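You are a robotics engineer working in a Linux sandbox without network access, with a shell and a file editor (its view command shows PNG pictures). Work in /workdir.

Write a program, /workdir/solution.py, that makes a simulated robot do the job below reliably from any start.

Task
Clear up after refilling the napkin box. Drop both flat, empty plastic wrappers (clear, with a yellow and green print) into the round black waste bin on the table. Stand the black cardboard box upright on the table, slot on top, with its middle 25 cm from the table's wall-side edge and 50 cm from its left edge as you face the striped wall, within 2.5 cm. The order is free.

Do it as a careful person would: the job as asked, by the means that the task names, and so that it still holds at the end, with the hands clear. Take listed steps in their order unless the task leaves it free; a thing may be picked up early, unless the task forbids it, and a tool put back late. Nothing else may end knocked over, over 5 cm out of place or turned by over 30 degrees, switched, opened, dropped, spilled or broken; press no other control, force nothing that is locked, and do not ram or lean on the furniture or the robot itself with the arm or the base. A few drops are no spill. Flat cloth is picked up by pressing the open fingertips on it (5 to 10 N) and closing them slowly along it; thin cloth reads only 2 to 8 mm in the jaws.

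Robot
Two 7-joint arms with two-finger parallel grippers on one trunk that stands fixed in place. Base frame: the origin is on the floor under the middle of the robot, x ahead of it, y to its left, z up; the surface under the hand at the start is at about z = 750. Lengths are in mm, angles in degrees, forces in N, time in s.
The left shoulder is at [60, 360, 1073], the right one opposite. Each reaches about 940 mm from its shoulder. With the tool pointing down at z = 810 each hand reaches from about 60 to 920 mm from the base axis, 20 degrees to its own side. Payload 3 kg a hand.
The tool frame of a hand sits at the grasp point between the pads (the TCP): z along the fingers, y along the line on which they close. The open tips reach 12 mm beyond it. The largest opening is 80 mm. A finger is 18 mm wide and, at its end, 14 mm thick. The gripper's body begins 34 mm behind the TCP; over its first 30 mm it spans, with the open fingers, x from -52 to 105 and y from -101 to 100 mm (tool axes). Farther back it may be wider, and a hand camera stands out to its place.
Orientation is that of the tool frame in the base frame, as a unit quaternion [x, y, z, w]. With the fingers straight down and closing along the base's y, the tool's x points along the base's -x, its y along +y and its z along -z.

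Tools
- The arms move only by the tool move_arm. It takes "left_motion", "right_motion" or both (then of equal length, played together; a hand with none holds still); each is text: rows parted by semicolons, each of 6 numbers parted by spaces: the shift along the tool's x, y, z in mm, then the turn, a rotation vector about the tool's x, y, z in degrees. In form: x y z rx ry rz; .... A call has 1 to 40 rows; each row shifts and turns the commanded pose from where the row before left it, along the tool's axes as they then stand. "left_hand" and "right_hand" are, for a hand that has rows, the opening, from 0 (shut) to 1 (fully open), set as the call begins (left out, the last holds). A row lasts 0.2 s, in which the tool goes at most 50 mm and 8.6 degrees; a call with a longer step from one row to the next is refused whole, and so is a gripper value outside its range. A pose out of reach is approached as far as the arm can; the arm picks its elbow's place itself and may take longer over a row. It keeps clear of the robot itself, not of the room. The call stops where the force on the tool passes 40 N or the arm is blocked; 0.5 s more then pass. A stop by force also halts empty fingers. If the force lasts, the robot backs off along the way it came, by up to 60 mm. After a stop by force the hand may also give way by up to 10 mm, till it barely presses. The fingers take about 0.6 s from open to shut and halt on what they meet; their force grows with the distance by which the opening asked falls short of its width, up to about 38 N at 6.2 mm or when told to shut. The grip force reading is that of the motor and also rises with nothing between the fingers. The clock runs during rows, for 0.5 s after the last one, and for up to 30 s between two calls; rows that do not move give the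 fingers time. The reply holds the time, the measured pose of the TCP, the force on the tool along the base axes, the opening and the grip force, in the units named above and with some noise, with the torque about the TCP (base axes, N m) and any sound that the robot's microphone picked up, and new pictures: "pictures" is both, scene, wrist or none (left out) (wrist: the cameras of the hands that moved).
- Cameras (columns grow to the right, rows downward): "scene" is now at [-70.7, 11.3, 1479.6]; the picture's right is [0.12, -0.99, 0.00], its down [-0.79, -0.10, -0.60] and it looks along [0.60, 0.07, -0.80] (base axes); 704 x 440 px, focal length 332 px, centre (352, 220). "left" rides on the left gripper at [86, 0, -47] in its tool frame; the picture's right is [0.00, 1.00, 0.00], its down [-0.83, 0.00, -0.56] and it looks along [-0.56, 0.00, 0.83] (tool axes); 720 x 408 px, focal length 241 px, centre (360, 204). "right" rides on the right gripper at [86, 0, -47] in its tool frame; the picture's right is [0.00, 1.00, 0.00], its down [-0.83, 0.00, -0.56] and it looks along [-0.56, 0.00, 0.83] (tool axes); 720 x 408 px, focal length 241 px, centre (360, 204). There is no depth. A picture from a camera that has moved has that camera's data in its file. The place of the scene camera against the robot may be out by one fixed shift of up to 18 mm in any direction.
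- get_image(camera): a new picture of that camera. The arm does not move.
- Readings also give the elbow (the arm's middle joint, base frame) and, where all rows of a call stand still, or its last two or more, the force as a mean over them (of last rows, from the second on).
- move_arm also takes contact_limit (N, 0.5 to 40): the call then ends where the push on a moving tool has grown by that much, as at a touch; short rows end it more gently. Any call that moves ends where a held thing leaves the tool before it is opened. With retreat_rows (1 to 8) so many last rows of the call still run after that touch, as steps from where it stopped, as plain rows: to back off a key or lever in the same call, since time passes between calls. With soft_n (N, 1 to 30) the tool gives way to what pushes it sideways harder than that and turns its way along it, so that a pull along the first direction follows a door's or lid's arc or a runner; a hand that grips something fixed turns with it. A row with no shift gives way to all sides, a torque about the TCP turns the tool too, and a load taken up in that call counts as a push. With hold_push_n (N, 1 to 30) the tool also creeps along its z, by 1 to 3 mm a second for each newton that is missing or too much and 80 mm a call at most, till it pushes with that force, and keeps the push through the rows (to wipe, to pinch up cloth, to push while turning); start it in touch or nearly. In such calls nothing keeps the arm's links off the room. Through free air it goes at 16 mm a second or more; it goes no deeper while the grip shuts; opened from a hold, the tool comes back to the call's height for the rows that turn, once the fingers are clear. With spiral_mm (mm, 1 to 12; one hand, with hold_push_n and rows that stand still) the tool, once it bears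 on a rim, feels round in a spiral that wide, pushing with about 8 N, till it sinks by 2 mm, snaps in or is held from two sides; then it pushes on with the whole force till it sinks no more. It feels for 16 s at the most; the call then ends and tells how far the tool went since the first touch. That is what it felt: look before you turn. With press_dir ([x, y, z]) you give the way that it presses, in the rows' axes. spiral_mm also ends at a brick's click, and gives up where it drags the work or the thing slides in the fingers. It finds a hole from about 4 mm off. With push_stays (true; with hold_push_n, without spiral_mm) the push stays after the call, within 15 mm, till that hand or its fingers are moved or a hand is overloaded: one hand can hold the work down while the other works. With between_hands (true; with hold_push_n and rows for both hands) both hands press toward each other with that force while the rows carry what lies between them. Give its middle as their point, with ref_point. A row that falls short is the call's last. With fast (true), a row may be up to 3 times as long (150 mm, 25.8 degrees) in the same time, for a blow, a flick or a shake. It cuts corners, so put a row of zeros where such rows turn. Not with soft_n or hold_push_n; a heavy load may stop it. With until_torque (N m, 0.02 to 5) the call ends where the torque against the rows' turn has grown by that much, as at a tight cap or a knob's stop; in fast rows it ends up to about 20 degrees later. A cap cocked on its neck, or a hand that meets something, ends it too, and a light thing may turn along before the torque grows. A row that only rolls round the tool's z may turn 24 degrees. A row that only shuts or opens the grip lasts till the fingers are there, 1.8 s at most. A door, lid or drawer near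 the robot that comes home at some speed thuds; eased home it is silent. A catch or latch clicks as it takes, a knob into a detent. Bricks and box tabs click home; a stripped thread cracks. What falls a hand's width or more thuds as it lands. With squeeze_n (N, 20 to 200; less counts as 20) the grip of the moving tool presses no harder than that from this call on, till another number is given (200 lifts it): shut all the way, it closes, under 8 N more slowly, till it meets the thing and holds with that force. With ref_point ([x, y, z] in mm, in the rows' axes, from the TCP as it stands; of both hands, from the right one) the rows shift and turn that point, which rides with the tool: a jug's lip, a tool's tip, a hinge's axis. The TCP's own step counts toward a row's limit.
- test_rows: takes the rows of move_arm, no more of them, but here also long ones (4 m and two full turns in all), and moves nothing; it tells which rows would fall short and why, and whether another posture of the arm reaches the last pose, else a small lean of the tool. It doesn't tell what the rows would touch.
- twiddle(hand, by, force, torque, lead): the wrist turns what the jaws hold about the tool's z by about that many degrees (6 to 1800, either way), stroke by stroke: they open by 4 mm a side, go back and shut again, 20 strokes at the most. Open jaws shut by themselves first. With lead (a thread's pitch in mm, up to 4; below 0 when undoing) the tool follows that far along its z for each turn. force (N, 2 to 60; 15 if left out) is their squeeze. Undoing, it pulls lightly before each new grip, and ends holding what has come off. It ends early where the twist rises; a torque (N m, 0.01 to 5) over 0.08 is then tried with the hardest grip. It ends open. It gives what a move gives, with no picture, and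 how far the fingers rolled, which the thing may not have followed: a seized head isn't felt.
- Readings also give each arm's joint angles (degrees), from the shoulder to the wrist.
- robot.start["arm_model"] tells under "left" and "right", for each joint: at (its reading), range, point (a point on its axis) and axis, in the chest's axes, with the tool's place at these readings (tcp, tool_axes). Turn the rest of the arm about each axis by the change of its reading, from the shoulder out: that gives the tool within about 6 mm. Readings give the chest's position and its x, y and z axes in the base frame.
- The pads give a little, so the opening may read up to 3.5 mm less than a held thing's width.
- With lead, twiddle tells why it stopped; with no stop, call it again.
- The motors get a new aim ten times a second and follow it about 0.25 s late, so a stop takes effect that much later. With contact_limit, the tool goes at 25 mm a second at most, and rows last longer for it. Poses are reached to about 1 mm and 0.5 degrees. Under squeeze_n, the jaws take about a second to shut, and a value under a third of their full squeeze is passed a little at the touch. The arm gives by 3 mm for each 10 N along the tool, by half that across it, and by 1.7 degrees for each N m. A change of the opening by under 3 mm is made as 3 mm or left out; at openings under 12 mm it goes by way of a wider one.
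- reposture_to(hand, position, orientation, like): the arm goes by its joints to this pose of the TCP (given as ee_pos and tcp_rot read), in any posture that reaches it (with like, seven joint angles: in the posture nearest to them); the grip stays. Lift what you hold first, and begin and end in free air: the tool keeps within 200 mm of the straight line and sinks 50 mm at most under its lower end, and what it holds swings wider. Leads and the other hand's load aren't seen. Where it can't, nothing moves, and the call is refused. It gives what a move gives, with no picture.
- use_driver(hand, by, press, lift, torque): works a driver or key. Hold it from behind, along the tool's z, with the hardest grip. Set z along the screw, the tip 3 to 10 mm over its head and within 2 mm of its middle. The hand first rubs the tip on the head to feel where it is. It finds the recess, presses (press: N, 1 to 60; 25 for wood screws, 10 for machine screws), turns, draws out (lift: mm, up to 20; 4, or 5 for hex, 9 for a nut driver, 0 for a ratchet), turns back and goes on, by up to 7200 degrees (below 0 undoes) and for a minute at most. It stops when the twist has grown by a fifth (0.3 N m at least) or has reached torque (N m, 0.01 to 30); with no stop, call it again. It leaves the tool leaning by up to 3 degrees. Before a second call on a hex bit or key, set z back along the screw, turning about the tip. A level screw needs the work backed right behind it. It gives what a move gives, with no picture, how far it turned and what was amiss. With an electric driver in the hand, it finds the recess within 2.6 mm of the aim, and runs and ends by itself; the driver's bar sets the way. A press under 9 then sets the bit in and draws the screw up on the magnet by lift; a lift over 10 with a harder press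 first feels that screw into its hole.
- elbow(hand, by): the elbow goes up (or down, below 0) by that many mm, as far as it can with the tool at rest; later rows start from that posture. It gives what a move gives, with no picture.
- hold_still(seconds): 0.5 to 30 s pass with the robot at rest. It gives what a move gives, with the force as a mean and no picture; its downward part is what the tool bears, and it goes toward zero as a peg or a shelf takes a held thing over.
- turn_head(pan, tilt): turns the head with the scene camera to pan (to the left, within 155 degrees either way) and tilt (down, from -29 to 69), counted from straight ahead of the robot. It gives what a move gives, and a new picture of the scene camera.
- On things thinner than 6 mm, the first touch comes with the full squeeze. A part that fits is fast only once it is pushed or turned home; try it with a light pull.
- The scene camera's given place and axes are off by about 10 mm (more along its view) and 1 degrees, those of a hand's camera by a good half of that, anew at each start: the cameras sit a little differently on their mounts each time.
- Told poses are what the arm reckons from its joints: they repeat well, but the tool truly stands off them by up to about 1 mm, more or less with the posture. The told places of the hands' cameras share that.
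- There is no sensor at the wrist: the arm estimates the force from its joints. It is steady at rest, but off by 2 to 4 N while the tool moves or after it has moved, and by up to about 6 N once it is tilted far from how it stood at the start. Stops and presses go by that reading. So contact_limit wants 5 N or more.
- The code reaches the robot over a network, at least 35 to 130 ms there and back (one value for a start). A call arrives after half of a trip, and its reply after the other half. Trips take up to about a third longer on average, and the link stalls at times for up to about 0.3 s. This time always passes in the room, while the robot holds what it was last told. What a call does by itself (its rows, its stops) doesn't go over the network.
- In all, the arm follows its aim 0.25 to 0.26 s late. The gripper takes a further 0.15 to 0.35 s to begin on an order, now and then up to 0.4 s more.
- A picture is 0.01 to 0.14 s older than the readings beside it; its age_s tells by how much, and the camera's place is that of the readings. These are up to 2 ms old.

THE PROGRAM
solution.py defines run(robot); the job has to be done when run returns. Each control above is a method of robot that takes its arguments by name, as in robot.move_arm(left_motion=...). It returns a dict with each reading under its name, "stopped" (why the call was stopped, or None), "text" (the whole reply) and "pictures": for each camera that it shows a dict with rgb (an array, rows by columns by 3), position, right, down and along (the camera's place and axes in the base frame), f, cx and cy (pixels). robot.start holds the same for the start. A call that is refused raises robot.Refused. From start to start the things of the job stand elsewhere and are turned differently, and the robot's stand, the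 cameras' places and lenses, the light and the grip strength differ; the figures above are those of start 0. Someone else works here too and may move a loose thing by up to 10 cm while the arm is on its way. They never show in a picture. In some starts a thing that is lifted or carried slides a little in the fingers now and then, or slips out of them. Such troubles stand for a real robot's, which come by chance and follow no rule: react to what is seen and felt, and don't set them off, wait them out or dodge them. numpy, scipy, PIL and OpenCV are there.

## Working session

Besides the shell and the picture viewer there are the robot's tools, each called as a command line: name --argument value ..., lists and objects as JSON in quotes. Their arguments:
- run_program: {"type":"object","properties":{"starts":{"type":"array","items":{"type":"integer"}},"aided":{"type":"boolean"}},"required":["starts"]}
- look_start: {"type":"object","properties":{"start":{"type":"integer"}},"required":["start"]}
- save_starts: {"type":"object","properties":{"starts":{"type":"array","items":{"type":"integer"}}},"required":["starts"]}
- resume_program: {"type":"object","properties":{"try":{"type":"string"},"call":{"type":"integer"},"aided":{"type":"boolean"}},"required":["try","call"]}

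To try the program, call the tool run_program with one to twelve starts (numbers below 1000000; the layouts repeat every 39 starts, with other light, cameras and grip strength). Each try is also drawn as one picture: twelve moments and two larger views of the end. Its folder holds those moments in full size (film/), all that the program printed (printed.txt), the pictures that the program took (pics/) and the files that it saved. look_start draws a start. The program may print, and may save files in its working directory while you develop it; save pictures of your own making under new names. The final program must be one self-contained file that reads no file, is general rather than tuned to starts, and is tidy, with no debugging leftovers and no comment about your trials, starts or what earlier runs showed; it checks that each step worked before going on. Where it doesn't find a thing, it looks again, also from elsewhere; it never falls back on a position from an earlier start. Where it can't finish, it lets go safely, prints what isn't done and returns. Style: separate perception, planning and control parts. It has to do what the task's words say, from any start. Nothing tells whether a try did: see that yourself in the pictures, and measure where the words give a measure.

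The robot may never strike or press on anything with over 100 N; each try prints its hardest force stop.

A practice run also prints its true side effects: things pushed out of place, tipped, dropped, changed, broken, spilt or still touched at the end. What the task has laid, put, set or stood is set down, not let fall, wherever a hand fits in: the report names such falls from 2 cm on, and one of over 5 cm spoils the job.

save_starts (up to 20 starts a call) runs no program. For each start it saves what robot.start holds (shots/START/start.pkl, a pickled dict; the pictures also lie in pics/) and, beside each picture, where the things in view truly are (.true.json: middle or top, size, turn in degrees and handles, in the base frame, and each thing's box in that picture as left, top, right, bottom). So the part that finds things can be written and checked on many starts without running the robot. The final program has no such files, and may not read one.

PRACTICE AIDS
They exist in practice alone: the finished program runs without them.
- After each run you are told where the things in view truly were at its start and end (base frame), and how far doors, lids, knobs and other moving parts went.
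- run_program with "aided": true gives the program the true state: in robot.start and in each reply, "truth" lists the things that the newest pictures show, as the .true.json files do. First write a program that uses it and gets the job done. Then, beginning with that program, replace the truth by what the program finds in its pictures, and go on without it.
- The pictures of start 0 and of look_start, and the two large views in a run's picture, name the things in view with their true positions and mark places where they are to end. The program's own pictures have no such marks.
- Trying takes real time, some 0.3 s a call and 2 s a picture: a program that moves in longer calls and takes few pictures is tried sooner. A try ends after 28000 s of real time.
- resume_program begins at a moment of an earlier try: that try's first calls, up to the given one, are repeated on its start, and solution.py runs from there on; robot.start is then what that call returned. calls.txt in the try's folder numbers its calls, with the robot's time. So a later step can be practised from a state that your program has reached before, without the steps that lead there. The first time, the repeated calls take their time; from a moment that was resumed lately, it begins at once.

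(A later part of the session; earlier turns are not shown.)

```bash
cd /workdir && ls && wc -l src/* && cat dev/build.sh && cat dev/tail.py && cat src/1_head.py src/2_perception.py
```

```text
dev
exp
pics
runs
shots
solution.py
src
start0
view
  139 src/1_head.py
  431 src/2_perception.py
  206 src/3_planning.py
  145 src/4_control.py
  304 src/5_job.py
 1225 total
#!/bin/bash
cd /workdir
if [ "$1" = final ]; then cat src/*.py > solution.py; else cat src/*.py dev/tail.py $1 > solution.py; fi
python3 -c "import ast;ast.parse(open('solution.py').read())"


# ---------------- development hooks ----------------
import time as _time, pickle as _pickle
def _log(*a):
    with open('log.txt','a') as f: print(*a,file=f)
np.set_printoptions(precision=1,suppress=True,linewidth=250)
_truth={}
class _Spy:
    def __init__(s,r): s._r=r; s.start=r.start; s.Refused=r.Refused; s.n=0; s.note(r.start)
    def note(s,rep):
        for t in rep.get('truth') or []:
            old=_truth.get(t['name'])
            if old and 'centre' in t and 'napkin'!=t['name'][-6:] and np.linalg.norm(np.subtract(old['centre'],t['centre']))>3: _log('      TRUTH',t['name'],t['centre'],t.get('yaw',''),t.get('tilt',''),t.get('foot_top_z',t.get('top_z','')))
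            if not old or 'centre' not in t or np.linalg.norm(np.subtract(old['centre'],t['centre']))>3: _truth[t['name']]=t
    def __getattr__(s,name):
        f=getattr(s._r,name)
        def call(**kw):
            s.n+=1; rep=f(**kw)
            h='right' if 'right_motion' in kw else 'left'
            o={k:v for k,v in kw.items() if 'motion' not in k and k!='press_dir'}
            if name=='move_arm':
                st=rep['stopped']
                _log(f"  {s.n} t{rep['t']} {h}",rep[h+'_ee_pos'],'F',rep[h+'_ft_force'],'gap',rep[h+'_finger_gap'],'q46',rep[h+'_joint angles'][3:6],o,(st or '')[:110],[l for l in rep['text'].split('\n') if 'sound' in l or 'heard' in l or 'short' in l or 'reach' in l] or '')
            else: _log(f"  {s.n} {name}",o)
            s.note(rep); return rep
        return call
def _wrap(cls,name,after=None):
    f=getattr(cls,name)
    def g(self,*a,**k):
        _log('>',name); t=_time.process_time()
        try: r=f(self,*a,**k)
        except Trouble as e: _log('!',name,e); raise
        _log('<',name,'cpu %.1f'%(_time.process_time()-t),after(self,r) if after else ''); return r
    setattr(cls,name,g)
def _lay(j,r):
    L=j.layout
    return f"goal {L.table and L.table.goal} yaw {L.table and round(L.table.yaw,2)} box {L.box and (L.box.xy,round(float(L.box.yaw),1))} bin {L.bin} off {j.watch_offset} fl {L.flowers} wr {[(w.xy,int(w.area)) for w in L.wrappers]}".replace('array','')
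_wrap(Lookout,'survey',_lay); _wrap(Lookout,'measure_table',lambda j,r:np.round(j.body.mounts['left'].error,2).tolist())
_wrap(Job,'hover_over_slot',lambda j,r:(r,j.layout.box)); _wrap(Job,'slide_box'); _wrap(Job,'pinch'); _wrap(Job,'bin_wrapper'); _wrap(Job,'push_into_bin')
_wrap(Job,'hover_over_wrapper',lambda j,r:r[1]); _wrap(Lookout,'watch_bin',lambda j,r:j.layout.bin); _wrap(Lookout,'height_in_bin',lambda j,r:r)
_run=run
def run(robot):
    _run(_Spy(robot))
"""Clear the table: the two wrappers into the waste bin, the slotted box onto its place.

The left hand does the work; the right one stands aside and watches the bin.
Lengths are in mm, angles in degrees, forces in N, all in the base frame.
"""
from collections import Counter
from dataclasses import dataclass
from functools import partial
from itertools import combinations, product

import cv2
import numpy as np
from scipy import ndimage, optimize
from scipy.spatial.transform import Rotation

# The job
FROM_WALL_EDGE = 250.0
FROM_LEFT_EDGE = 500.0
PLACE_TOLERANCE = 25.0

# The things
TABLE_Z = 750.0
TABLE_DEPTH, TABLE_WIDTH = 770.0, 1260.0
BOX_HALF = np.array([89.0, 64.0])
BOX_TOP = TABLE_Z + 82.0
SLOT_MIDDLE, SLOT_HALF = np.array([-2.0, 1.0]), np.array([42.0, 15.0])
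BIN_TOP = TABLE_Z + 265.0
BIN_RADIUS, BIN_MOUTH_RADIUS, BIN_FOOT_RADIUS = 122.0, 113.0, 90.0
FILM_Z = TABLE_Z + 7.0
PRINT_AREA = 165.0 * 76.0
PRINT_TO_MIDDLE = 42.0
FLOWERS_Z, FLOWERS_TOP = TABLE_Z + 155.0, TABLE_Z + 240.0
FLOWERS_RADIUS, POT_RADIUS = 95.0, 65.0

# The robot
SHOULDERS = {"left": np.array([60.0, 360.0, 1073.0]), "right": np.array([60.0, -360.0, 1073.0])}
FULL_OPENING = 80.0
TIP_LENGTH, TIP_THICKNESS = 12.0, 14.0
CAMERA_IN_TOOL = np.array([86.0, 0.0, -47.0])
CAMERA_AXES_IN_TOOL = np.array([[0.0, -0.83, -0.56], [1.0, 0.0, 0.0], [0.0, -0.56, 0.83]])
DOWN = np.array([0.0, 0.0, -1.0])


def turn2(degrees):
    c, s = np.cos(np.radians(degrees)), np.sin(np.radians(degrees))
    return np.array([[c, -s], [s, c]])


def heading(vector):
    return float(np.degrees(np.arctan2(vector[1], vector[0])))


def wrapped(degrees, period=360.0):
    return (degrees + period / 2) % period - period / 2


def distance(a, b):
    return float(np.linalg.norm(np.asarray(a)[:2] - np.asarray(b)[:2]))


def at_height(xy, z):
    xy = np.asarray(xy, float)[..., :2]
    return np.concatenate([xy, np.full(xy.shape[:-1] + (1,), float(z))], -1)


@dataclass
class Pose:
    """A place of the TCP. At yaw 0 the jaws close along y; a lean tips the fingers toward the yaw."""
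    position: np.ndarray
    rotation: Rotation

    @staticmethod
    def down(position, yaw=0.0, lean=0.0):
        return Pose(np.array(position, float), Rotation.from_euler("ZY", [yaw, 180.0 - lean], degrees=True))

    def at(self, xy=None, z=None):
        return Pose(at_height(self.position if xy is None else xy, self.position[2] if z is None else z), self.rotation)

    def raised(self, by):
        return self.at(z=self.position[2] + by)

    def points(self, local):
        return self.position + self.rotation.apply(local)

    def toward(self, other, share):
        turn = (self.rotation.inv() * other.rotation).as_rotvec()
        return Pose(self.position + share * (other.position - self.position), self.rotation * Rotation.from_rotvec(share * turn))

    def way_to(self, other):
        """How far it is to other, a degree of turn counting as 3 mm."""
        return max(np.linalg.norm(other.position - self.position), 3.0 * np.degrees((self.rotation.inv() * other.rotation).magnitude()))


@dataclass
class Table:
    corner: np.ndarray  # where the wall-side edge meets the left edge
    yaw: float

    def point(self, from_wall, from_left):
        return self.corner - turn2(self.yaw) @ [from_wall, from_left]

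    def inset(self, xy):
        """How far points lie inside the nearest edge (below 0: off the table)."""
        local = (self.corner - np.asarray(xy)[..., :2]) @ turn2(self.yaw)
        return np.minimum(local, [TABLE_DEPTH, TABLE_WIDTH] - local).min(-1)

    @property
    def goal(self):
        return self.point(FROM_WALL_EDGE, FROM_LEFT_EDGE)


@dataclass
class Box:
    xy: np.ndarray
    yaw: float  # of the long axis, away from the end flap

    def point(self, local):
        return self.xy + np.asarray(local, float) @ turn2(self.yaw).T


@dataclass
class Wrapper:
    xy: np.ndarray
    print_xy: np.ndarray
    area: float


@dataclass
class Layout:
    """What was last seen."""
    table: Table = None
    box: Box = None
    bin: np.ndarray = None
    flowers: np.ndarray = None
    wrappers: tuple = ()


class Trouble(Exception):
    """A step did not work out."""


# ======================================================================================
# Perception
# ======================================================================================

def lattice(half, step):
    n = np.round(np.broadcast_to(half, 2) / step).astype(int)
    return np.dstack(np.meshgrid(np.arange(-n[0], n[0] + 1), np.arange(-n[1], n[1] + 1), indexing="ij")) * float(step)


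def disc(radius):
    size = 2 * max(1, int(round(radius))) + 1
    return cv2.getStructuringElement(cv2.MORPH_ELLIPSE, (size, size))


def opened(mask, radius):
    return cv2.morphologyEx(mask.astype(np.uint8), cv2.MORPH_OPEN, disc(radius)) > 0


def closed(mask, radius):
    return cv2.morphologyEx(mask.astype(np.uint8), cv2.MORPH_CLOSE, disc(radius)) > 0


def grown(mask, radius):
    return cv2.dilate(mask.astype(np.uint8), disc(radius)) > 0


def blobs(mask):
    """The connected parts of a mask, the largest first."""
    labels, count = ndimage.label(mask)
    sizes = np.bincount(labels.ravel())[1:]
    return [labels == i + 1 for i in np.argsort(-sizes)[:8]] if count else []


def ramp(value, zero, one):
    return np.clip((value - zero) / (one - zero), 0.0, 1.0)


class Mount:
    """How a camera truly sits: a shift and a turn from its told place, in its own axes."""

    def __init__(self, error=np.zeros(6)):
        self.error = np.array(error, float)

    def correct(self, position, axes):
        return (position + axes @ self.error[:3],
                axes @ Rotation.from_rotvec(self.error[3:], degrees=True).as_matrix())


class View:
    """A picture with its camera; gap is the opening of the fingers that a hand's camera sees."""

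    def __init__(self, picture, mount=None, gap=None):
        self.rgb = np.asarray(picture["rgb"], np.float32)
        self.told = (np.asarray(picture["position"], float),
                     np.column_stack([picture[k] for k in ("right", "down", "along")]).astype(float))
        self.f = float(picture["f"])
        self.centre = np.array([picture["cx"], picture["cy"]], float) - 0.5
        self.mount = mount or Mount()
        self.clear = self._clear_of_fingers(gap)
        self.wood = self._wood_colour()

    @property
    def position(self):
        return self.mount.correct(*self.told)[0]

    def _clear_of_fingers(self, gap):
        clear = np.ones(self.rgb.shape[:2], np.float32)
        for side in (-1, 1) if gap is not None else ():
            corners = np.array([[x, side * (gap / 2 + y), z] for x in (-15, 15)
                                for y, z in ((-5, 15), (20, 15), (-5, -15), (8, -40), (36, -40), (30, -15))])
            local = (corners - CAMERA_IN_TOOL) @ CAMERA_AXES_IN_TOOL
            outline = cv2.convexHull((self.centre + self.f * local[:, :2] / local[:, 2:]).astype(np.int32))
            cv2.fillConvexPoly(clear, outline, 0.0)
        return clear

    def _wood_colour(self):
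        """The table's colour in this picture: the yardstick for its exposure and colour cast."""
        rgb, seen, _ = self.plan((560.0, 70.0), (300.0, 560.0), TABLE_Z, 8.0, smooth=False)
        red, green, blue = np.moveaxis(rgb + 1.0, -1, 0)
        brown = seen & (red > 1.08 * green) & (red < 1.6 * green) & (blue < 0.87 * green) & (green > 18) & (green < 140)
        return np.median(rgb[brown], 0) if brown.sum() > 50 else np.array([63.0, 49.0, 33.0])

    def project(self, points, mount=None):
        position, axes = (mount or self.mount).correct(*self.told)
        local = (np.asarray(points, float) - position) @ axes
        depth = local[..., 2:]
        return np.where(depth > 1, self.centre + self.f * local[..., :2] / np.maximum(depth, 1), -1e4)

    def on_table(self, pixels, mount):
        position, axes = mount.correct(*self.told)
        rays = np.column_stack([(pixels - self.centre) / self.f, np.ones(len(pixels))]) @ axes.T
        return position[:2] + rays[:, :2] * (TABLE_Z - position[2]) / rays[:, 2:]

    def sees(self, points):
        uv = np.round(self.project(points)).astype(int)
        rows, columns = self.clear.shape
        inside = (uv[..., 0] > 0) & (uv[..., 0] < columns - 1) & (uv[..., 1] > 0) & (uv[..., 1] < rows - 1)
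        return inside & (self.clear[np.clip(uv[..., 1], 0, rows - 1), np.clip(uv[..., 0], 0, columns - 1)] > 0)

    def smoothed(self, point, step):
        """The picture, blurred so that it can be sampled every step mm around point."""
        pixels = step * self.f / np.linalg.norm(point - self.position)
        return cv2.GaussianBlur(self.rgb, (0, 0), max(0.5, 0.4 * pixels))

    def sample(self, source, points, mount=None):
        uv = self.project(points, mount).astype(np.float32)
        return cv2.remap(source, uv[..., 0], uv[..., 1], cv2.INTER_LINEAR, borderMode=cv2.BORDER_REPLICATE)

    def plan(self, centre, half, z, step, yaw=0.0, smooth=True):
        """The level plane z as seen from straight above: colours, what is in sight, and the cells' places."""
        xy = lattice(half, step) @ turn2(yaw).T + np.asarray(centre, float)
        source = self.smoothed(at_height(centre, z), step) if smooth else self.rgb
        return self.sample(source, at_height(xy, z)), self.sees(at_height(xy, z)), xy

    def balanced(self, rgb):
        """Red, green and blue without the cast, in units of the table's green."""
        return np.moveaxis(rgb / self.wood * [1.29, 1.0, 0.67], -1, 0) + 1e-3


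# ---- colours

def is_wood(view, rgb):
    red, green, blue = view.balanced(rgb)
    return (red - blue > 0.24) & (red - blue < 1.15) & (red - green > 0.25 * (red - blue)) & (green < 1.75)


def is_print(view, rgb):
    red, green, blue = view.balanced(rgb)
    return (green > 2.0) & (red < 1.12 * green) & (red > 0.88 * green) & (blue < 0.84 * green)


def greenness(view, rgb):
    red, green, blue = view.balanced(rgb)
    return ramp(red / green, 0.98, 0.85) * ramp(blue / green, 1.15, 1.0) * (green > 0.7)


def is_red(view, rgb):
    red, green, blue = view.balanced(rgb)
    return (red > 0.7) & (red > 2.5 * green) & (red > 2.5 * blue)


def blackness(view, rgb):
    red, green, blue = view.balanced(rgb)
    return ramp(green, 1.5, 0.9) * ramp(np.abs(red - blue), 0.36, 0.16)


# ---- the table

def best_line(along, across):
    """The nearly level line across = a + b * along that most points lie on: (a, b, their count)."""
    best = (0.0, 0.0, 0)
    for slope in np.tan(np.radians(np.arange(-15.0, 15.1, 0.5))) if len(along) > 10 else ():
        offsets = np.sort(across - slope * along)
        counts = np.searchsorted(offsets, offsets + 7.0) - np.arange(len(offsets))
        if counts.max() > best[2]:
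            best = (offsets[counts.argmax()] + 3.5, slope, int(counts.max()))
    offset, slope, count = best
    for _ in range(2 if count > 10 else 0):
        near = np.abs(across - offset - slope * along) < 5.0
        slope, offset = np.polyfit(along[near], across[near], 1)
    return offset, slope, count


def find_table(views, step=2.0):
    """The table by its wall-side and left edges: where the wood ends in all the views together."""
    edges = ([], [])
    maps = []
    for view in views:
        rgb, seen, xy = view.plan((680.0, 280.0), (520.0, 640.0), TABLE_Z, step)
        maps.append((opened(is_wood(view, rgb) & seen, 10.0 / step), seen))
    parts = blobs(np.any([wood for wood, _ in maps], 0))
    if not parts:
        return None
    for (wood, seen), axis in product(maps, (0, 1)):
        top, mask, in_sight, places = (np.moveaxis(a, axis, 0) for a in (parts[0], wood & parts[0], seen, xy))
        lanes = np.flatnonzero(mask.any(0))
        last, last_of_all = (len(a) - 1 - a[::-1, lanes].argmax(0) for a in (mask, top))
        ahead = np.minimum(last + np.arange(1, 7)[:, None], len(mask) - 1)
        good = in_sight[ahead, lanes].all(0) & (last + 6 < len(mask)) & ((last_of_all - last) * step < 25.0)
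        edges[axis].append(places[last[good], lanes[good]] + np.eye(2)[axis] * step / 2)
    lines = []
    for axis, points in enumerate(map(np.vstack, edges)):
        offset, slope, count = best_line(points[:, 1 - axis], points[:, axis])
        if count * step < 300.0:
            return None
        lines.append(points[np.abs(points[:, axis] - offset - slope * points[:, 1 - axis]) < 6.0])
    wall, left = lines

    def misfit(p):
        return np.r_[((wall - p[:2]) @ turn2(p[2]))[:, 0], ((left - p[:2]) @ turn2(p[2]))[:, 1]]

    fit = optimize.least_squares(misfit, [wall[:, 0].mean(), left[:, 1].mean(), 0.0])
    return Table(fit.x[:2], fit.x[2]) if np.std(fit.fun) < 5.0 else None


# ---- how a hand's camera sits

def grain(view, step):
    """The fine markings of the bare wood as seen from above (0 elsewhere), and the cells' places."""
    rgb, seen, xy = view.plan((600.0, 230.0), (440.0, 540.0), TABLE_Z, step)
    bare = ~grown(~(closed(is_wood(view, rgb), 1) & seen), 8.0 / step)

    def local_mean(values, width):
        weight = cv2.GaussianBlur(bare.astype(np.float32), (0, 0), width / step)
        return cv2.GaussianBlur(values * bare, (0, 0), width / step) / np.maximum(weight, 1e-3)

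    light = np.log(rgb.mean(-1) + 10.0)
    marks = local_mean(light, 1.5) - local_mean(light, 7.0)
    return np.clip(marks / np.sqrt(local_mean(marks ** 2, 30.0) + 1e-6), -3.0, 3.0) * bare, xy


def grain_matches(one, other, size, reach):
    """Patches of one grain map found again in the other: (cell, shift in cells, sharpness of the match)."""
    for row, column in product(*(range(reach, n - size - reach, size * 2 // 3) for n in one.shape)):
        patch = one[row:row + size, column:column + size]
        around = other[row - reach:row + size + reach, column - reach:column + size + reach]
        if min(np.mean(patch != 0), np.mean(around[reach:-reach, reach:-reach] != 0)) < 0.6:
            continue
        match = cv2.matchTemplate(around, patch, cv2.TM_CCORR_NORMED)
        i, j = np.unravel_index(match.argmax(), match.shape)
        if match[i, j] < 0.4 or not (0 < i < 2 * reach and 0 < j < 2 * reach):
            continue
        near = match[i - 1:i + 2, j - 1:j + 2].astype(float)
        slope = np.array([near[2, 1] - near[0, 1], near[1, 2] - near[1, 0]]) / 2
        twist = (near[0, 2] + near[2, 0] - near[0, 0] - near[2, 2]) / 4
        curve = np.array([[2 * near[1, 1] - near[0, 1] - near[2, 1], twist], [twist, 2 * near[1, 1] - near[1, 0] - near[1, 2]]])
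        if np.linalg.eigvalsh(curve)[0] > 1e-3:
            shift = np.array([i, j]) - reach + np.linalg.solve(curve, slope)
            yield (row + size // 2, column + size // 2), shift, np.linalg.cholesky(curve)


def fit_mount(views, step=1.5):
    """Sets the mount shared by the views so that they agree on the wood's grain; tells whether they do."""
    mount, spread = views[0].mount, np.array([6.0, 6.0, 8.0, 0.6, 0.6, 0.6])
    for reach, slack in ((45.0, 1.0), (9.0, 0.3)):
        maps, pairs = [grain(view, step) for view in views], []
        for (a, (one, xy)), (b, (other, _)) in combinations(zip(views, maps), 2):
            found = list(grain_matches(one, other, int(100.0 / step), int(reach / step)))
            if found:
                cells, shifts, weights = map(np.array, zip(*found))
                places = at_height(xy[tuple(cells.T)], TABLE_Z)
                pairs.append((a, a.project(places), b, b.project(places + at_height(shifts * step, 0.0)), weights))
        if len(pairs) < 3:
            return False

        def misfit(error):
            trial = Mount(error)
            return np.concatenate([np.einsum("ni,nij->nj", a.on_table(in_a, trial) - b.on_table(in_b, trial), weights).ravel()
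                                   for a, in_a, b, in_b, weights in pairs] + [0.3 * error / spread])

        for scale in (4.0 * slack, slack):
            fit = optimize.least_squares(misfit, mount.error, loss="cauchy", f_scale=scale, x_scale=spread)
            mount.error = fit.x
    return len(fit.fun) > 80 and np.median(np.abs(fit.fun)) < 0.3


# ---- the box

def box_pattern(step):
    """The box's top with a strip of table round it, as brightness and tealness."""
    fine = 4
    u, v = np.moveaxis(lattice(np.round((BOX_HALF + 6.0) / step) * step, step / fine), -1, 0)
    pattern = np.zeros(u.shape + (2,), np.float32)
    pattern[:] = (0.25, -0.12)
    for (u0, u1, v0, v1), look in (
            ((-89, 89, -64, 64), (0.0, 0.0)),
            ((-91, -87, -64, 64), (0.75, 0.0)),  # the flap's worn edge
            ((-47, 43, -16.5, 18.5), (0.9, 0.0)),  # the slot's cut rim
            ((-44, 40, -14, 16), (0.35, 0.0)),
            ((-77, -26, 42, 52), (0.7, 0.0)),  # lines of text
            ((-77, -16, 29, 35), (0.35, 0.3)),
            ((-39, 40, -32.5, -26.5), (0.45, 0.0)),
            ((51.5, 81.5, -16, -2), (1.0, 0.0)),  # the router's picture
            ((54.5, 58, -2, 18), (0.65, 0.0)),
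            ((74.5, 78, -2, 18), (0.65, 0.0)),
            ((-87, -42, -59, -50), (0.25, 0.3)),  # the waves
            ((-42, 12, -56, -46), (0.25, 0.3)),
            ((12, 56, -60, -51), (0.25, 0.3)),
            ((56, 89, -56, -46), (0.25, 0.3))):
        pattern[(u >= u0) & (u <= u1) & (v >= v0) & (v <= v1)] = look
    return cv2.GaussianBlur(pattern, (0, 0), 0.5 * fine)[::fine, ::fine]


def box_features(rgb):
    root = np.sqrt(rgb / 255.0)
    return np.dstack([root.mean(-1), (root[..., 1] + root[..., 2]) / 2 - root[..., 0]]).astype(np.float32)


def find_box(view, near=(560.0, 70.0), within=(480.0, 640.0), yaws=np.arange(-180.0, 180.0, 7.5)):
    """The slotted top of the box around near, or None."""
    step = 4.0
    pattern = box_pattern(step)
    source = box_features(view.smoothed(at_height(near, BOX_TOP), step))
    best = (-1.0, None)
    for yaw in yaws:
        xy = lattice(np.abs(turn2(yaw)) @ np.broadcast_to(within, 2) + BOX_HALF, step) @ turn2(yaw).T + near
        match = cv2.matchTemplate(view.sample(source, at_height(xy, BOX_TOP)), pattern, cv2.TM_CCOEFF_NORMED)
        middles = xy[pattern.shape[0] // 2:, pattern.shape[1] // 2:][:match.shape[0], :match.shape[1]]
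        match[~view.sees(at_height(middles, BOX_TOP)) | (np.abs(middles - near) > within).any(-1)] = -1.0
        peak = np.unravel_index(match.argmax(), match.shape)
        if match[peak] > best[0]:
            best = (match[peak], Box(middles[peak], yaw))
    if best[1] is None:
        return None
    box, score = refine_box(view, best[1])
    return box if score > 0.6 else None


def box_is_at(view, box):
    seen, score = refine_box(view, box)
    return score > 0.45 and distance(seen.xy, box.xy) < 8.0


def refine_box(view, box):
    """The pose near box where the print round the slot matches best, and how well (1 is a perfect match)."""
    pose = np.r_[box.xy, box.yaw]
    for step in (4.0, 2.0):
        local = lattice(BOX_HALF + 6.0, step)
        seen = view.sees(at_height(Box(pose[:2], pose[2]).point(local), BOX_TOP))
        if seen.mean() < 0.35:
            return box, 0.0
        seen &= (np.abs(local) < BOX_HALF - 1.0).all(-1) & (np.abs(local - SLOT_MIDDLE) > SLOT_HALF - 2.0).any(-1)
        source = box_features(view.smoothed(at_height(pose, BOX_TOP), step))
        slopes = np.linalg.qr(np.column_stack([np.ones(seen.sum()), local[seen]]))[0]

        def evened(features):
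            return (features[seen] - slopes @ (slopes.T @ features[seen])).ravel()

        pattern = evened(box_pattern(step))

        def mismatch(p):
            look = evened(view.sample(source, at_height(Box(p[:2], p[2]).point(local), BOX_TOP)))
            return -look @ pattern / (np.linalg.norm(look) * np.linalg.norm(pattern) + 1e-9)

        fit = optimize.minimize(mismatch, pose, method="Nelder-Mead", options={
            "initial_simplex": pose + np.vstack([np.zeros(3), np.eye(3) * step * 0.7]), "xatol": 0.05, "fatol": 1e-4})
        pose = fit.x
    return Box(pose[:2], wrapped(pose[2])), -fit.fun


# ---- the bin

def find_bin(view, near=(560.0, 70.0), within=(420.0, 620.0), step=2.0):
    """The middle around near about which the most rays cross from a dark mouth onto a rim, or None."""
    border = int((BIN_RADIUS + 10.0) / step)
    rgb, seen, xy = view.plan(near, np.add(np.broadcast_to(within, 2), border * step), BIN_TOP, step)
    rgb = cv2.GaussianBlur(rgb, (0, 0), 1.0)
    light, black = np.log(rgb.mean(-1) + 0.2 * view.wood[1]), blackness(view, rgb).astype(np.float32)

    def at(cells, radius=0.0, angle=0.0):
        i, j = border + np.round(turn2(angle)[:, 0] * radius / step).astype(int)
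        return cells[i:i + cells.shape[0] - 2 * border, j:j + cells.shape[1] - 2 * border]

    votes, voters, angles = 0.0, 0.0, np.arange(0.0, 360.0, 6.0)
    for angle in angles:
        in_sight = at(seen, BIN_MOUTH_RADIUS, angle)
        rise = at(light, BIN_MOUTH_RADIUS + 4.0, angle) - at(light, BIN_MOUTH_RADIUS - 4.0, angle)
        dark = np.minimum(at(black, BIN_MOUTH_RADIUS - 10.0, angle), at(black, BIN_MOUTH_RADIUS - 30.0, angle))
        votes, voters = votes + np.clip(rise / 0.3, -0.5, 1.0) * dark * in_sight, voters + in_sight
    score = votes / np.maximum(voters, 0.7 * len(angles))
    peak = np.unravel_index(score.argmax(), score.shape)
    return at(xy)[peak] if score[peak] > 0.5 else None


# ---- the wrappers and the flowers

def through_mouth(view, points, bin_xy, margin=0.0):
    """Whether the lines of sight to points pass through the bin's mouth."""
    eye = view.position
    share = (BIN_TOP - eye[2]) / (points[..., 2:] - eye[2])
    return np.linalg.norm(eye[:2] + share * (points[..., :2] - eye[:2]) - bin_xy, axis=-1) < BIN_RADIUS + margin


def find_wrappers(view, table, bin_xy=None, step=2.0):
    """The wrappers whose print a view shows on the table."""
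    rgb, seen, xy = view.plan(table.point(TABLE_DEPTH / 2, TABLE_WIDTH / 2),
                              (TABLE_DEPTH / 2 + 30.0, TABLE_WIDTH / 2 + 30.0), FILM_Z, step, table.yaw)
    if bin_xy is not None:
        seen &= ~through_mouth(view, at_height(xy, FILM_Z), bin_xy, 30.0)
    yellow = is_print(view, rgb) & seen & (table.inset(xy) > 10.0)
    green = greenness(view, rgb) * seen
    wrappers = []
    for part in blobs(opened(closed(opened(yellow, 1), 9.0 / step), 6.0 / step)):
        outline = np.zeros(part.shape, np.uint8)
        cv2.fillConvexPoly(outline, cv2.convexHull(np.argwhere(part)[:, ::-1].astype(np.int32)), 1)
        around = grown(outline, 18.0 / step)
        if part.sum() * step ** 2 < 0.12 * PRINT_AREA or green[around].sum() * step ** 2 < 60.0:
            continue
        print_xy = xy[outline > 0].mean(0)
        narrow = np.linalg.eigh(np.cov(xy[outline > 0].T))[1][:, 0]
        across = (xy[around] - print_xy) @ narrow
        stripes = [max(green[around][np.abs(side * across - out) < 5.0].sum() for out in (30.0, 35.0, 40.0, 45.0))
                   for side in (-1, 1)]
        whole = 0.6 * PRINT_AREA < outline.sum() * step ** 2 < 1.5 * PRINT_AREA
        to_clear_half = int(stripes[0] > 2.0 * stripes[1]) - int(stripes[1] > 2.0 * stripes[0]) if whole else 0
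        wrappers.append(Wrapper(print_xy + to_clear_half * PRINT_TO_MIDDLE * narrow, print_xy, outline.sum() * step ** 2))
    return wrappers


def merged(sightings):
    """One wrapper for each that any view shows, from the view that shows the most of it."""
    wrappers = []
    for wrapper in sorted((wrapper for seen in sightings for wrapper in seen), key=lambda wrapper: abs(wrapper.area - PRINT_AREA)):
        if all(distance(wrapper.print_xy, other.print_xy) > 80.0 for other in wrappers):
            wrappers.append(wrapper)
    return tuple(wrappers)


def print_in_bin(views, bin_xy, step=3.0):
    """The height at which two views from above agree on print in or on the bin, or None if they show none."""
    best = (0.15, None)
    for z in np.arange(TABLE_Z, BIN_TOP + 61.0, 15.0):
        masks = []
        for view in views:
            rgb, seen, xy = view.plan(bin_xy, BIN_RADIUS + 40.0, z, step)
            inside = np.linalg.norm(xy - bin_xy, axis=-1) < (BIN_RADIUS + 40.0 if z > BIN_TOP - 30.0 else BIN_RADIUS)
            masks.append(opened(is_print(view, rgb) & seen & inside, 1))
        both, either = np.all(masks, 0).sum(), np.any(masks, 0).sum()
        if both * step ** 2 > 400.0 and both / either > best[0]:
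            best = (both / either, z)
    return best[1]


def find_flowers(view, table, step=4.0):
    """The middle of the bunch of red flowers, or None."""
    rgb, seen, xy = view.plan(table.point(TABLE_DEPTH / 2, TABLE_WIDTH / 2),
                              (TABLE_DEPTH / 2, TABLE_WIDTH / 2), FLOWERS_Z, step, table.yaw)
    parts = blobs(closed(opened(is_red(view, rgb) & seen, 1), 20.0 / step))
    return xy[parts[0]].mean(0) if parts and parts[0].sum() * step ** 2 > 2000.0 else None
```

```bash
cd /workdir && cat src/3_planning.py src/4_control.py
```

```text
# ======================================================================================
# Planning
# ======================================================================================

TRAVEL_Z = BIN_TOP + 110.0  # the hand and a hanging wrapper pass over everything
SLOT_Z = BOX_TOP - 2.0      # of the TCP, with the fingertips in the slot
SLOT_PLAY = np.array([3.0, 8.0])  # of the spread fingers, along the slot and across it
HOOK_PULL = 120.0
PINCH_OPENING, FOLD_OPENING = 64.0, 26.0


def block(xs, ys, zs):
    return np.array(list(product(xs, ys, zs)), float)


HAND_BODY = np.vstack([
    block((-52, 0, 35), (-101, -50, 0, 50, 100), (-34, -85, -135)),  # the gripper
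    block((70, 105), (-20, 20), (-30, -80)),                         # its camera
    block((-55, 0, 55), (-55, 0, 55), (-190, -270))])                # the wrist
FINGERS = block((-10, 10), (-56, 56), (TIP_LENGTH, -15))


def bearing(hand, xy):
    return heading(np.asarray(xy)[:2] - SHOULDERS[hand][:2])


def strain(hand, pose, nearest=290.0):
    """By how much the wrist lies too near to its shoulder or too far from it for an easy posture."""
    axis = pose.rotation.apply([0.0, 0.0, 1.0])
    back = SHOULDERS[hand] - pose.points([0.0, 0.0, -207.0])
    offset = back - axis * (back @ axis)
    span = np.linalg.norm(back - 88.0 * offset / np.linalg.norm(offset))
    return max(nearest - span, span - 685.0, 0.0)


def clearance(points, layout, box_counts=True):
    """The least distance from points to the bin, the flowers and the box."""
    xy, z = points[:, :2], points[:, 2]
    gaps = [np.full(len(z), 200.0)]
    if layout.bin is not None:
        radius = np.interp(z, [TABLE_Z, BIN_TOP - 60.0, BIN_TOP - 40.0], [BIN_FOOT_RADIUS, BIN_RADIUS - 6.0, BIN_RADIUS + 18.0])
        gaps.append(np.maximum(np.linalg.norm(xy - layout.bin, axis=1) - radius, z - BIN_TOP))
    if layout.flowers is not None:
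        radius = np.where(z > BOX_TOP + 10.0, FLOWERS_RADIUS, POT_RADIUS)
        gaps.append(np.maximum(np.linalg.norm(xy - layout.flowers, axis=1) - radius, z - FLOWERS_TOP))
    if layout.box is not None and box_counts:
        gaps.append(np.maximum((np.abs((xy - layout.box.xy) @ turn2(layout.box.yaw)) - BOX_HALF).max(1), z - BOX_TOP))
    return float(np.min(gaps))


def column(pose, top=TRAVEL_Z):
    """The points that the hand passes on its way straight down to pose."""
    points = pose.points(np.vstack([HAND_BODY, FINGERS]))
    return np.vstack([points + [0.0, 0.0, up] for up in np.arange(0.0, max(top - pose.position[2], 1.0), 40.0)])


def viewpoint(hand, target, height, yaw, leans=range(-35, 16, 5), off_axis=22.0):
    """A pose in easy reach from which the hand's camera, that high over target, has it clear of the fingers."""
    def pose_for(lean):
        eye = at_height(target[:2] - turn2(yaw) @ [height * np.tan(np.radians(lean + off_axis)), 0.0], target[2] + height)
        return Pose.down(eye - Pose.down(np.zeros(3), yaw, lean).points(CAMERA_IN_TOOL), yaw, lean)

    return pose_for(min(leans, key=lambda lean: strain(hand, pose_for(lean)) + 0.2 * abs(lean + off_axis - 5.0)))


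def watch_pose(bin_xy):
    """Where the right hand has the bin in view and leaves room for the left one."""
    place = np.array([np.clip(bin_xy[0], 400.0, 600.0), bin_xy[1] - 330.0, BIN_TOP + 290.0])
    return Pose.down(place, heading(bin_xy - place[:2]), 5.0)


def length(route):
    return float(np.linalg.norm(np.diff(route, axis=0), axis=1).sum())


def along(route, spacing=25.0):
    return np.vstack([np.linspace(a, b, 2 + int(distance(a, b) / spacing)) for a, b in zip(route, route[1:])])


def in_the_way(wrapper, box, goal):
    return np.linalg.norm(along([box.xy, goal]) - wrapper.xy, axis=1).min() < 150.0


@dataclass
class SlotHold:
    """A way to slide the box by its slot. Nothing is squeezed, for the card would crack."""
    offset: np.ndarray  # of the TCP from the box's middle, in the box's axes
    turn: float
    lean: float
    entering: float  # the opening on the way in
    sliding: float

    @staticmethod
    def spread(turn):
        """Both fingers in the slot, spread along it: the box follows in any direction."""
        return SlotHold(SLOT_MIDDLE, turn, 0.0, 28.0, 48.0)

    @staticmethod
    def hook(end, side, turn, lean):
        """One finger at an end of the slot: it draws the box that way, out of a tight place."""
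        return SlotHold(SLOT_MIDDLE + [22.0 * end, side * (70.0 + TIP_THICKNESS) / 2], turn, lean, 70.0, 70.0)

    def pose(self, box):
        return Pose.down(at_height(box.point(self.offset), SLOT_Z), box.yaw + self.turn, self.lean)

    def awkwardness(self, box, layout):
        pose = self.pose(box)
        twisted = not -110.0 < wrapped(box.yaw + self.turn - bearing("left", box.xy)) < 95.0
        return (1000.0 * twisted + 8.0 * max(0.0, strain("left", pose) - 48.0) + abs(self.lean)
                + 12.0 * max(0.0, 25.0 - clearance(column(pose), layout, box_counts=False)))


def route_cost(route, hold, box, layout):
    """The length of a route of the box's middle, and more for coming near to things or to an edge."""
    outline = box.point(block((-1, -0.5, 0, 0.5, 1), (-1, 0, 1), (0,))[:, :2] * BOX_HALF)
    load = np.vstack([at_height(outline, BOX_TOP), hold.pose(box).points(HAND_BODY)])
    stops = along(route)
    room = np.array([clearance(load + at_height(stop - box.xy, 0.0), layout, box_counts=False) for stop in stops])
    film = min((np.linalg.norm(stops - wrapper.xy, axis=1).min() for wrapper in layout.wrappers), default=np.inf)
    edge = layout.table.inset(stops)
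    strained = max(strain("left", hold.pose(Box(stop, box.yaw))) for stop in stops)
    return (length(route) + 3.0 * np.maximum(0.0, 35.0 - room).sum() + 3.0 * max(0.0, 175.0 - film)
            + 20.0 * max(0.0, min(edge[0], 90.0) - edge.min()) + 8.0 * max(0.0, strained - 48.0))


def plan_slide_home(box, layout):
    """(cost, hold, route) for sliding box all the way to the goal."""
    goal = layout.table.goal
    cost, hold = min(((hold.awkwardness(box, layout) + hold.awkwardness(Box(goal, box.yaw), layout), hold)
                      for hold in map(SlotHold.spread, (-90.0, 90.0))), key=lambda plan: plan[0])
    middle, across = (box.xy + goal) / 2, turn2(heading(goal - box.xy)) @ [0.0, 1.0]
    bends = [middle + across * out for out in (-200.0, -120.0, -60.0, 60.0, 120.0, 200.0)]
    bends += [np.array([box.xy[0], goal[1]]), np.array([goal[0], box.xy[1]])]
    routes = [[box.xy, goal]] + [[box.xy, bend, goal] for bend in bends]
    return min(((cost + route_cost(route, hold, box, layout), hold, route) for route in routes), key=lambda plan: plan[0])


def plan_slide(layout):
    """The hold and the route of the box's middle: to the goal, or first to where there is room for that."""
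    box = layout.box
    plans = [plan_slide_home(box, layout)]
    for end in (1, -1) if plans[0][1].awkwardness(box, layout) > 30.0 else ():
        drawn = Box(box.point([end * HOOK_PULL, 0.0]), box.yaw)
        hooks = [SlotHold.hook(end, *choice) for choice in product((1, -1), (0.0, 180.0), (0.0, -10.0, -20.0, 10.0))]
        cost, hold = min(((hold.awkwardness(box, layout) + hold.awkwardness(drawn, layout), hold) for hold in hooks),
                         key=lambda plan: plan[0])
        route = [box.xy, drawn.xy]
        onward = plan_slide_home(drawn, layout)[0] - distance(drawn.xy, layout.table.goal) + distance(box.xy, layout.table.goal)
        plans.append((cost + route_cost(route, hold, box, layout) - HOOK_PULL + onward, hold, route))
    _, hold, route = min(plans, key=lambda plan: plan[0])
    if clearance(column(hold.pose(box)), layout, box_counts=False) < -10.0:
        raise Trouble("there is no room for the hand at the box")
    return hold, route


def plan_pinch(wrapper, layout, attempt=0):
    """The pose of the left hand with its fingertips on the wrapper; each attempt takes it another way."""
    aim, plans = wrapper.xy + (0.0, 0.6, 0.3, 1.0)[attempt % 4] * (wrapper.print_xy - wrapper.xy), []
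    for offset, turn, lean in product(lattice(45.0, 15.0).reshape(-1, 2), (0, -30, 30, -60, 60, -90), (0, -8, -16, -24, -32, 10)):
        xy = aim + offset
        pose = Pose.down(at_height(xy, TABLE_Z + TIP_LENGTH), bearing("left", xy) + turn, lean)
        cost = (np.linalg.norm(offset) + abs(lean) + 0.2 * abs(turn + 30.0 * (attempt % 3))
                + strain("left", pose) + 0.7 * strain("left", pose, nearest=335.0))
        plans.append((cost, pose))
    best = (np.inf, None)
    for cost, pose in sorted(plans, key=lambda plan: plan[0]):
        if cost >= min(best[0], 250.0):
            break
        room = min(clearance(column(pose), layout), layout.table.inset(pose.points(FINGERS)).min())
        if room > 5.0:
            best = min(best, (cost + 3.0 * max(0.0, 35.0 - room), pose), key=lambda plan: plan[0])
    if best[1] is None:
        raise Trouble("there is no room for the hand at a wrapper")
    return best[1]


def plan_release(bin_xy, held):
    """The lowest pose over the bin that has the point held (tool frame) over the middle of its mouth."""
    def pose_for(lean):
        pose = Pose.down(np.zeros(3), bearing("left", bin_xy), lean)
        return pose.at(bin_xy - pose.points(held)[:2], BIN_TOP + 20.0 - pose.points(HAND_BODY)[:, 2].min())

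    return pose_for(min(range(-20, 61, 5), key=lambda lean: abs(lean) + 2.0 * strain("left", pose_for(lean))))


def carry_route(start, end, layout):
    """The poses from start to end, by a bend if that keeps the load from passing over the box or the flowers."""
    def cost(bend):
        route = [start.position[:2], bend, end.position[:2]]
        stops = along(route)
        near = sum(max(0.0, 210.0 - np.linalg.norm(stops - thing, axis=1).min())
                   for thing in (layout.box.xy, layout.flowers) if thing is not None)
        return length(route) + 2.0 * near + 2.0 * max(0.0, 200.0 - layout.table.inset(bend))

    middle = (start.position[:2] + end.position[:2]) / 2
    bend = min((middle + [out, 0.0] for out in np.arange(-200.0, 101.0, 25.0)), key=cost)
    return start.toward(end, 0.5).at(bend, TRAVEL_Z), end


def over(pose, hand="left"):
    """A pose at travel height over pose, drawn in toward the shoulder as far as its reach asks."""
    high = pose.at(z=max(TRAVEL_Z, pose.position[2]))
    inward = turn2(bearing(hand, pose.position)) @ [-10.0, 0.0]
    return min((high.at(high.position[:2] + k * inward) for k in range(12)), key=lambda p: strain(hand, p) > 15.0)


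# ======================================================================================
# Control
# ======================================================================================

class Body:
    """The robot's controls, in terms of poses in the base frame."""
    MAX_ROWS, MAX_STRIDE, MAX_TURN = 40, 48.0, 8.2
    MIN_PACE, MAX_PACE = 1.5, 30.0
    STILL = np.zeros(6)

    def __init__(self, robot):
        self.robot = robot
        self.reading = robot.start
        self.pace = self.MIN_PACE  # of creep, in mm a row
        self.mounts = {camera: Mount() for camera in ("scene", "left", "right")}

    def pose(self, hand):
        return Pose(np.array(self.reading[f"{hand}_ee_pos"], float), Rotation.from_quat(self.reading[f"{hand}_tcp_rot"]))

    def gap(self, hand):
        return float(self.reading[f"{hand}_finger_gap"])

    def is_at(self, hand, pose, within):
        return np.linalg.norm(self.pose(hand).position - pose.position) <= within

    def view(self, camera, reading=None):
        """A camera's picture out of a reading, or a new one."""
        picture = (reading or self.robot.get_image(camera=camera))["pictures"][camera]
        return View(picture, self.mounts[camera], None if camera == "scene" else self.gap(camera))

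    def turn_head(self, pan, tilt):
        return self.view("scene", self.robot.turn_head(pan=pan, tilt=tilt))

    def _rows(self, hand, poses, stride):
        here, rows = self.pose(hand), []
        for pose in poses:
            shift, turn = pose.position - here.position, (here.rotation.inv() * pose.rotation).as_rotvec(degrees=True)
            count = max(1, int(np.ceil(max(np.linalg.norm(shift) / stride, np.linalg.norm(turn) / self.MAX_TURN))))
            for k in range(count):
                axes = here.rotation * Rotation.from_rotvec(turn * k / count, degrees=True)
                rows.append(np.r_[axes.inv().apply(shift), turn] / count)
            here = pose
        return rows

    def _play(self, hand, rows, opening=None, **options):
        """Runs rows; tells why they were stopped, or None."""
        if opening is not None:
            options[f"{hand}_hand"] = float(np.clip(opening / FULL_OPENING, 0.0, 1.0))
        for first_row in range(0, len(rows), self.MAX_ROWS):
            text = "; ".join(" ".join(f"{value:.3f}" for value in row) for row in rows[first_row:first_row + self.MAX_ROWS])
            try:
                self.reading = self.robot.move_arm(**{f"{hand}_motion": text}, **options)
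            except self.robot.Refused as refusal:
                raise Trouble(f"a move was refused ({refusal})") from refusal
            if self.reading["stopped"]:
                break
        return self.reading["stopped"]

    def move(self, hand, *poses, stride=MAX_STRIDE, rest=0, **options):
        """Goes through poses, stride mm a row, and stands still for rest rows."""
        return self._play(hand, self._rows(hand, poses, stride) + [self.STILL] * rest, **options)

    def grip(self, hand, opening, rows=3, **options):
        return self._play(hand, [self.STILL] * rows, opening, **options)

    def open(self, hand):
        for _ in range(4):
            self.grip(hand, FULL_OPENING, rows=6, squeeze_n=200.0)
            if self.gap(hand) > FULL_OPENING - 10.0:
                return
        raise Trouble(f"the {hand} hand does not open")

    def reach(self, hand, *poses, within=15.0, **options):
        """Goes through poses and makes sure that the hand arrives."""
        stopped = self.move(hand, *poses, **options)
        if not stopped and not self.is_at(hand, poses[-1], within):
            stopped = self.move(hand, poses[-1], **options)
        if stopped or not self.is_at(hand, poses[-1], within):
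            raise Trouble(f"the {hand} hand did not get to its place ({stopped or 'out of reach'})")

    def travel(self, hand, pose, **options):
        """Goes to pose over the top of everything on the table, and comes to rest there."""
        here = self.pose(hand)
        way = [here.at(z=TRAVEL_Z)] if here.position[2] < TRAVEL_Z - 40.0 else []
        way += [pose.at(z=TRAVEL_Z)] if pose.position[2] < TRAVEL_Z - 40.0 else []
        self.reach(hand, *way, pose, rest=3, **options)

    def feel(self, hand, pose, force=5.0, stride=2.0, **options):
        """Goes slowly toward pose; tells whether a touch ended the move."""
        return bool(self.move(hand, pose, stride=stride, contact_limit=force, **options))

    def creep(self, hand, pose, patience, within=5.0, while_=lambda: True):
        """Goes to pose no faster than the hand follows, for film can drag on it; tells whether it got there.

        It gives up after so many calls in a row (patience) that have not gained 5 mm."""
        best, idle = np.inf, 0
        while while_() and idle <= patience:
            here = self.pose(hand)
            way = here.way_to(pose)
            if way <= within:
                return True
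            best, idle = (way, 0) if way < best - 5.0 else (best, idle + 1)
            reach = min(way, self.pace * (6 if self.pace < self.MAX_PACE else 20))
            step = here.toward(pose, reach / way)
            guard = {"contact_limit": 15.0} if self.pace <= 5.0 else {}
            stopped = self.move(hand, step, stride=self.pace, **guard)
            lags = stopped or not self.is_at(hand, step, 3.0 + 0.05 * reach)
            self.pace = self.MIN_PACE if lags else min(2.0 * self.pace, self.MAX_PACE)
        return False

    def touch_down(self, hand, pose, patience):
        """Lowers the fingertips onto the table at pose; tells whether they got there."""
        self.move(hand, pose.raised(24.0), stride=8.0)
        for _ in range(patience):
            if self.feel(hand, pose.raised(-8.0)) and self.is_at(hand, pose, 9.0):
                return True
        return False

    def close_to(self, hand, opening, patience, push=None):
        """Closes the jaws gently, pressing them on the table if a push is given; tells whether they got there."""
        press = {"hold_push_n": push, "press_dir": self.pose(hand).rotation.inv().apply(DOWN).tolist()} if push else {}
        if push:
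            self.grip(hand, None, **press)
        best, idle = self.gap(hand), 0
        while self.gap(hand) > opening + 4.0 and idle <= patience:
            self.grip(hand, opening, rows=3 if idle == 0 else 10, squeeze_n=20.0, **press)
            best, idle = (self.gap(hand), 0) if self.gap(hand) < best - 1.0 else (best, idle + 1)
        self.pace = self.MIN_PACE
        return self.gap(hand) <= opening + 4.0

    def work_free(self, hand, pulls=300):
        """Gets a hand that sticks to the film off it: lets go, then draws it straight up, gently at first."""
        above = self.pose(hand).at(z=TABLE_Z + 110.0)
        if self.pose(hand).position[2] >= above.position[2]:
            return
        for _ in range(8):
            if self.gap(hand) < PINCH_OPENING - 4.0:
                self.grip(hand, PINCH_OPENING, rows=8, squeeze_n=200.0)
        for pull in range(pulls):
            if self.creep(hand, above, patience=6 if pull == 0 else 0):
                return
            self.move(hand, self.pose(hand).raised(40.0), stride=8.0 if pull < 20 else 40.0, rest=10)
        raise Trouble(f"the {hand} hand is stuck")
```

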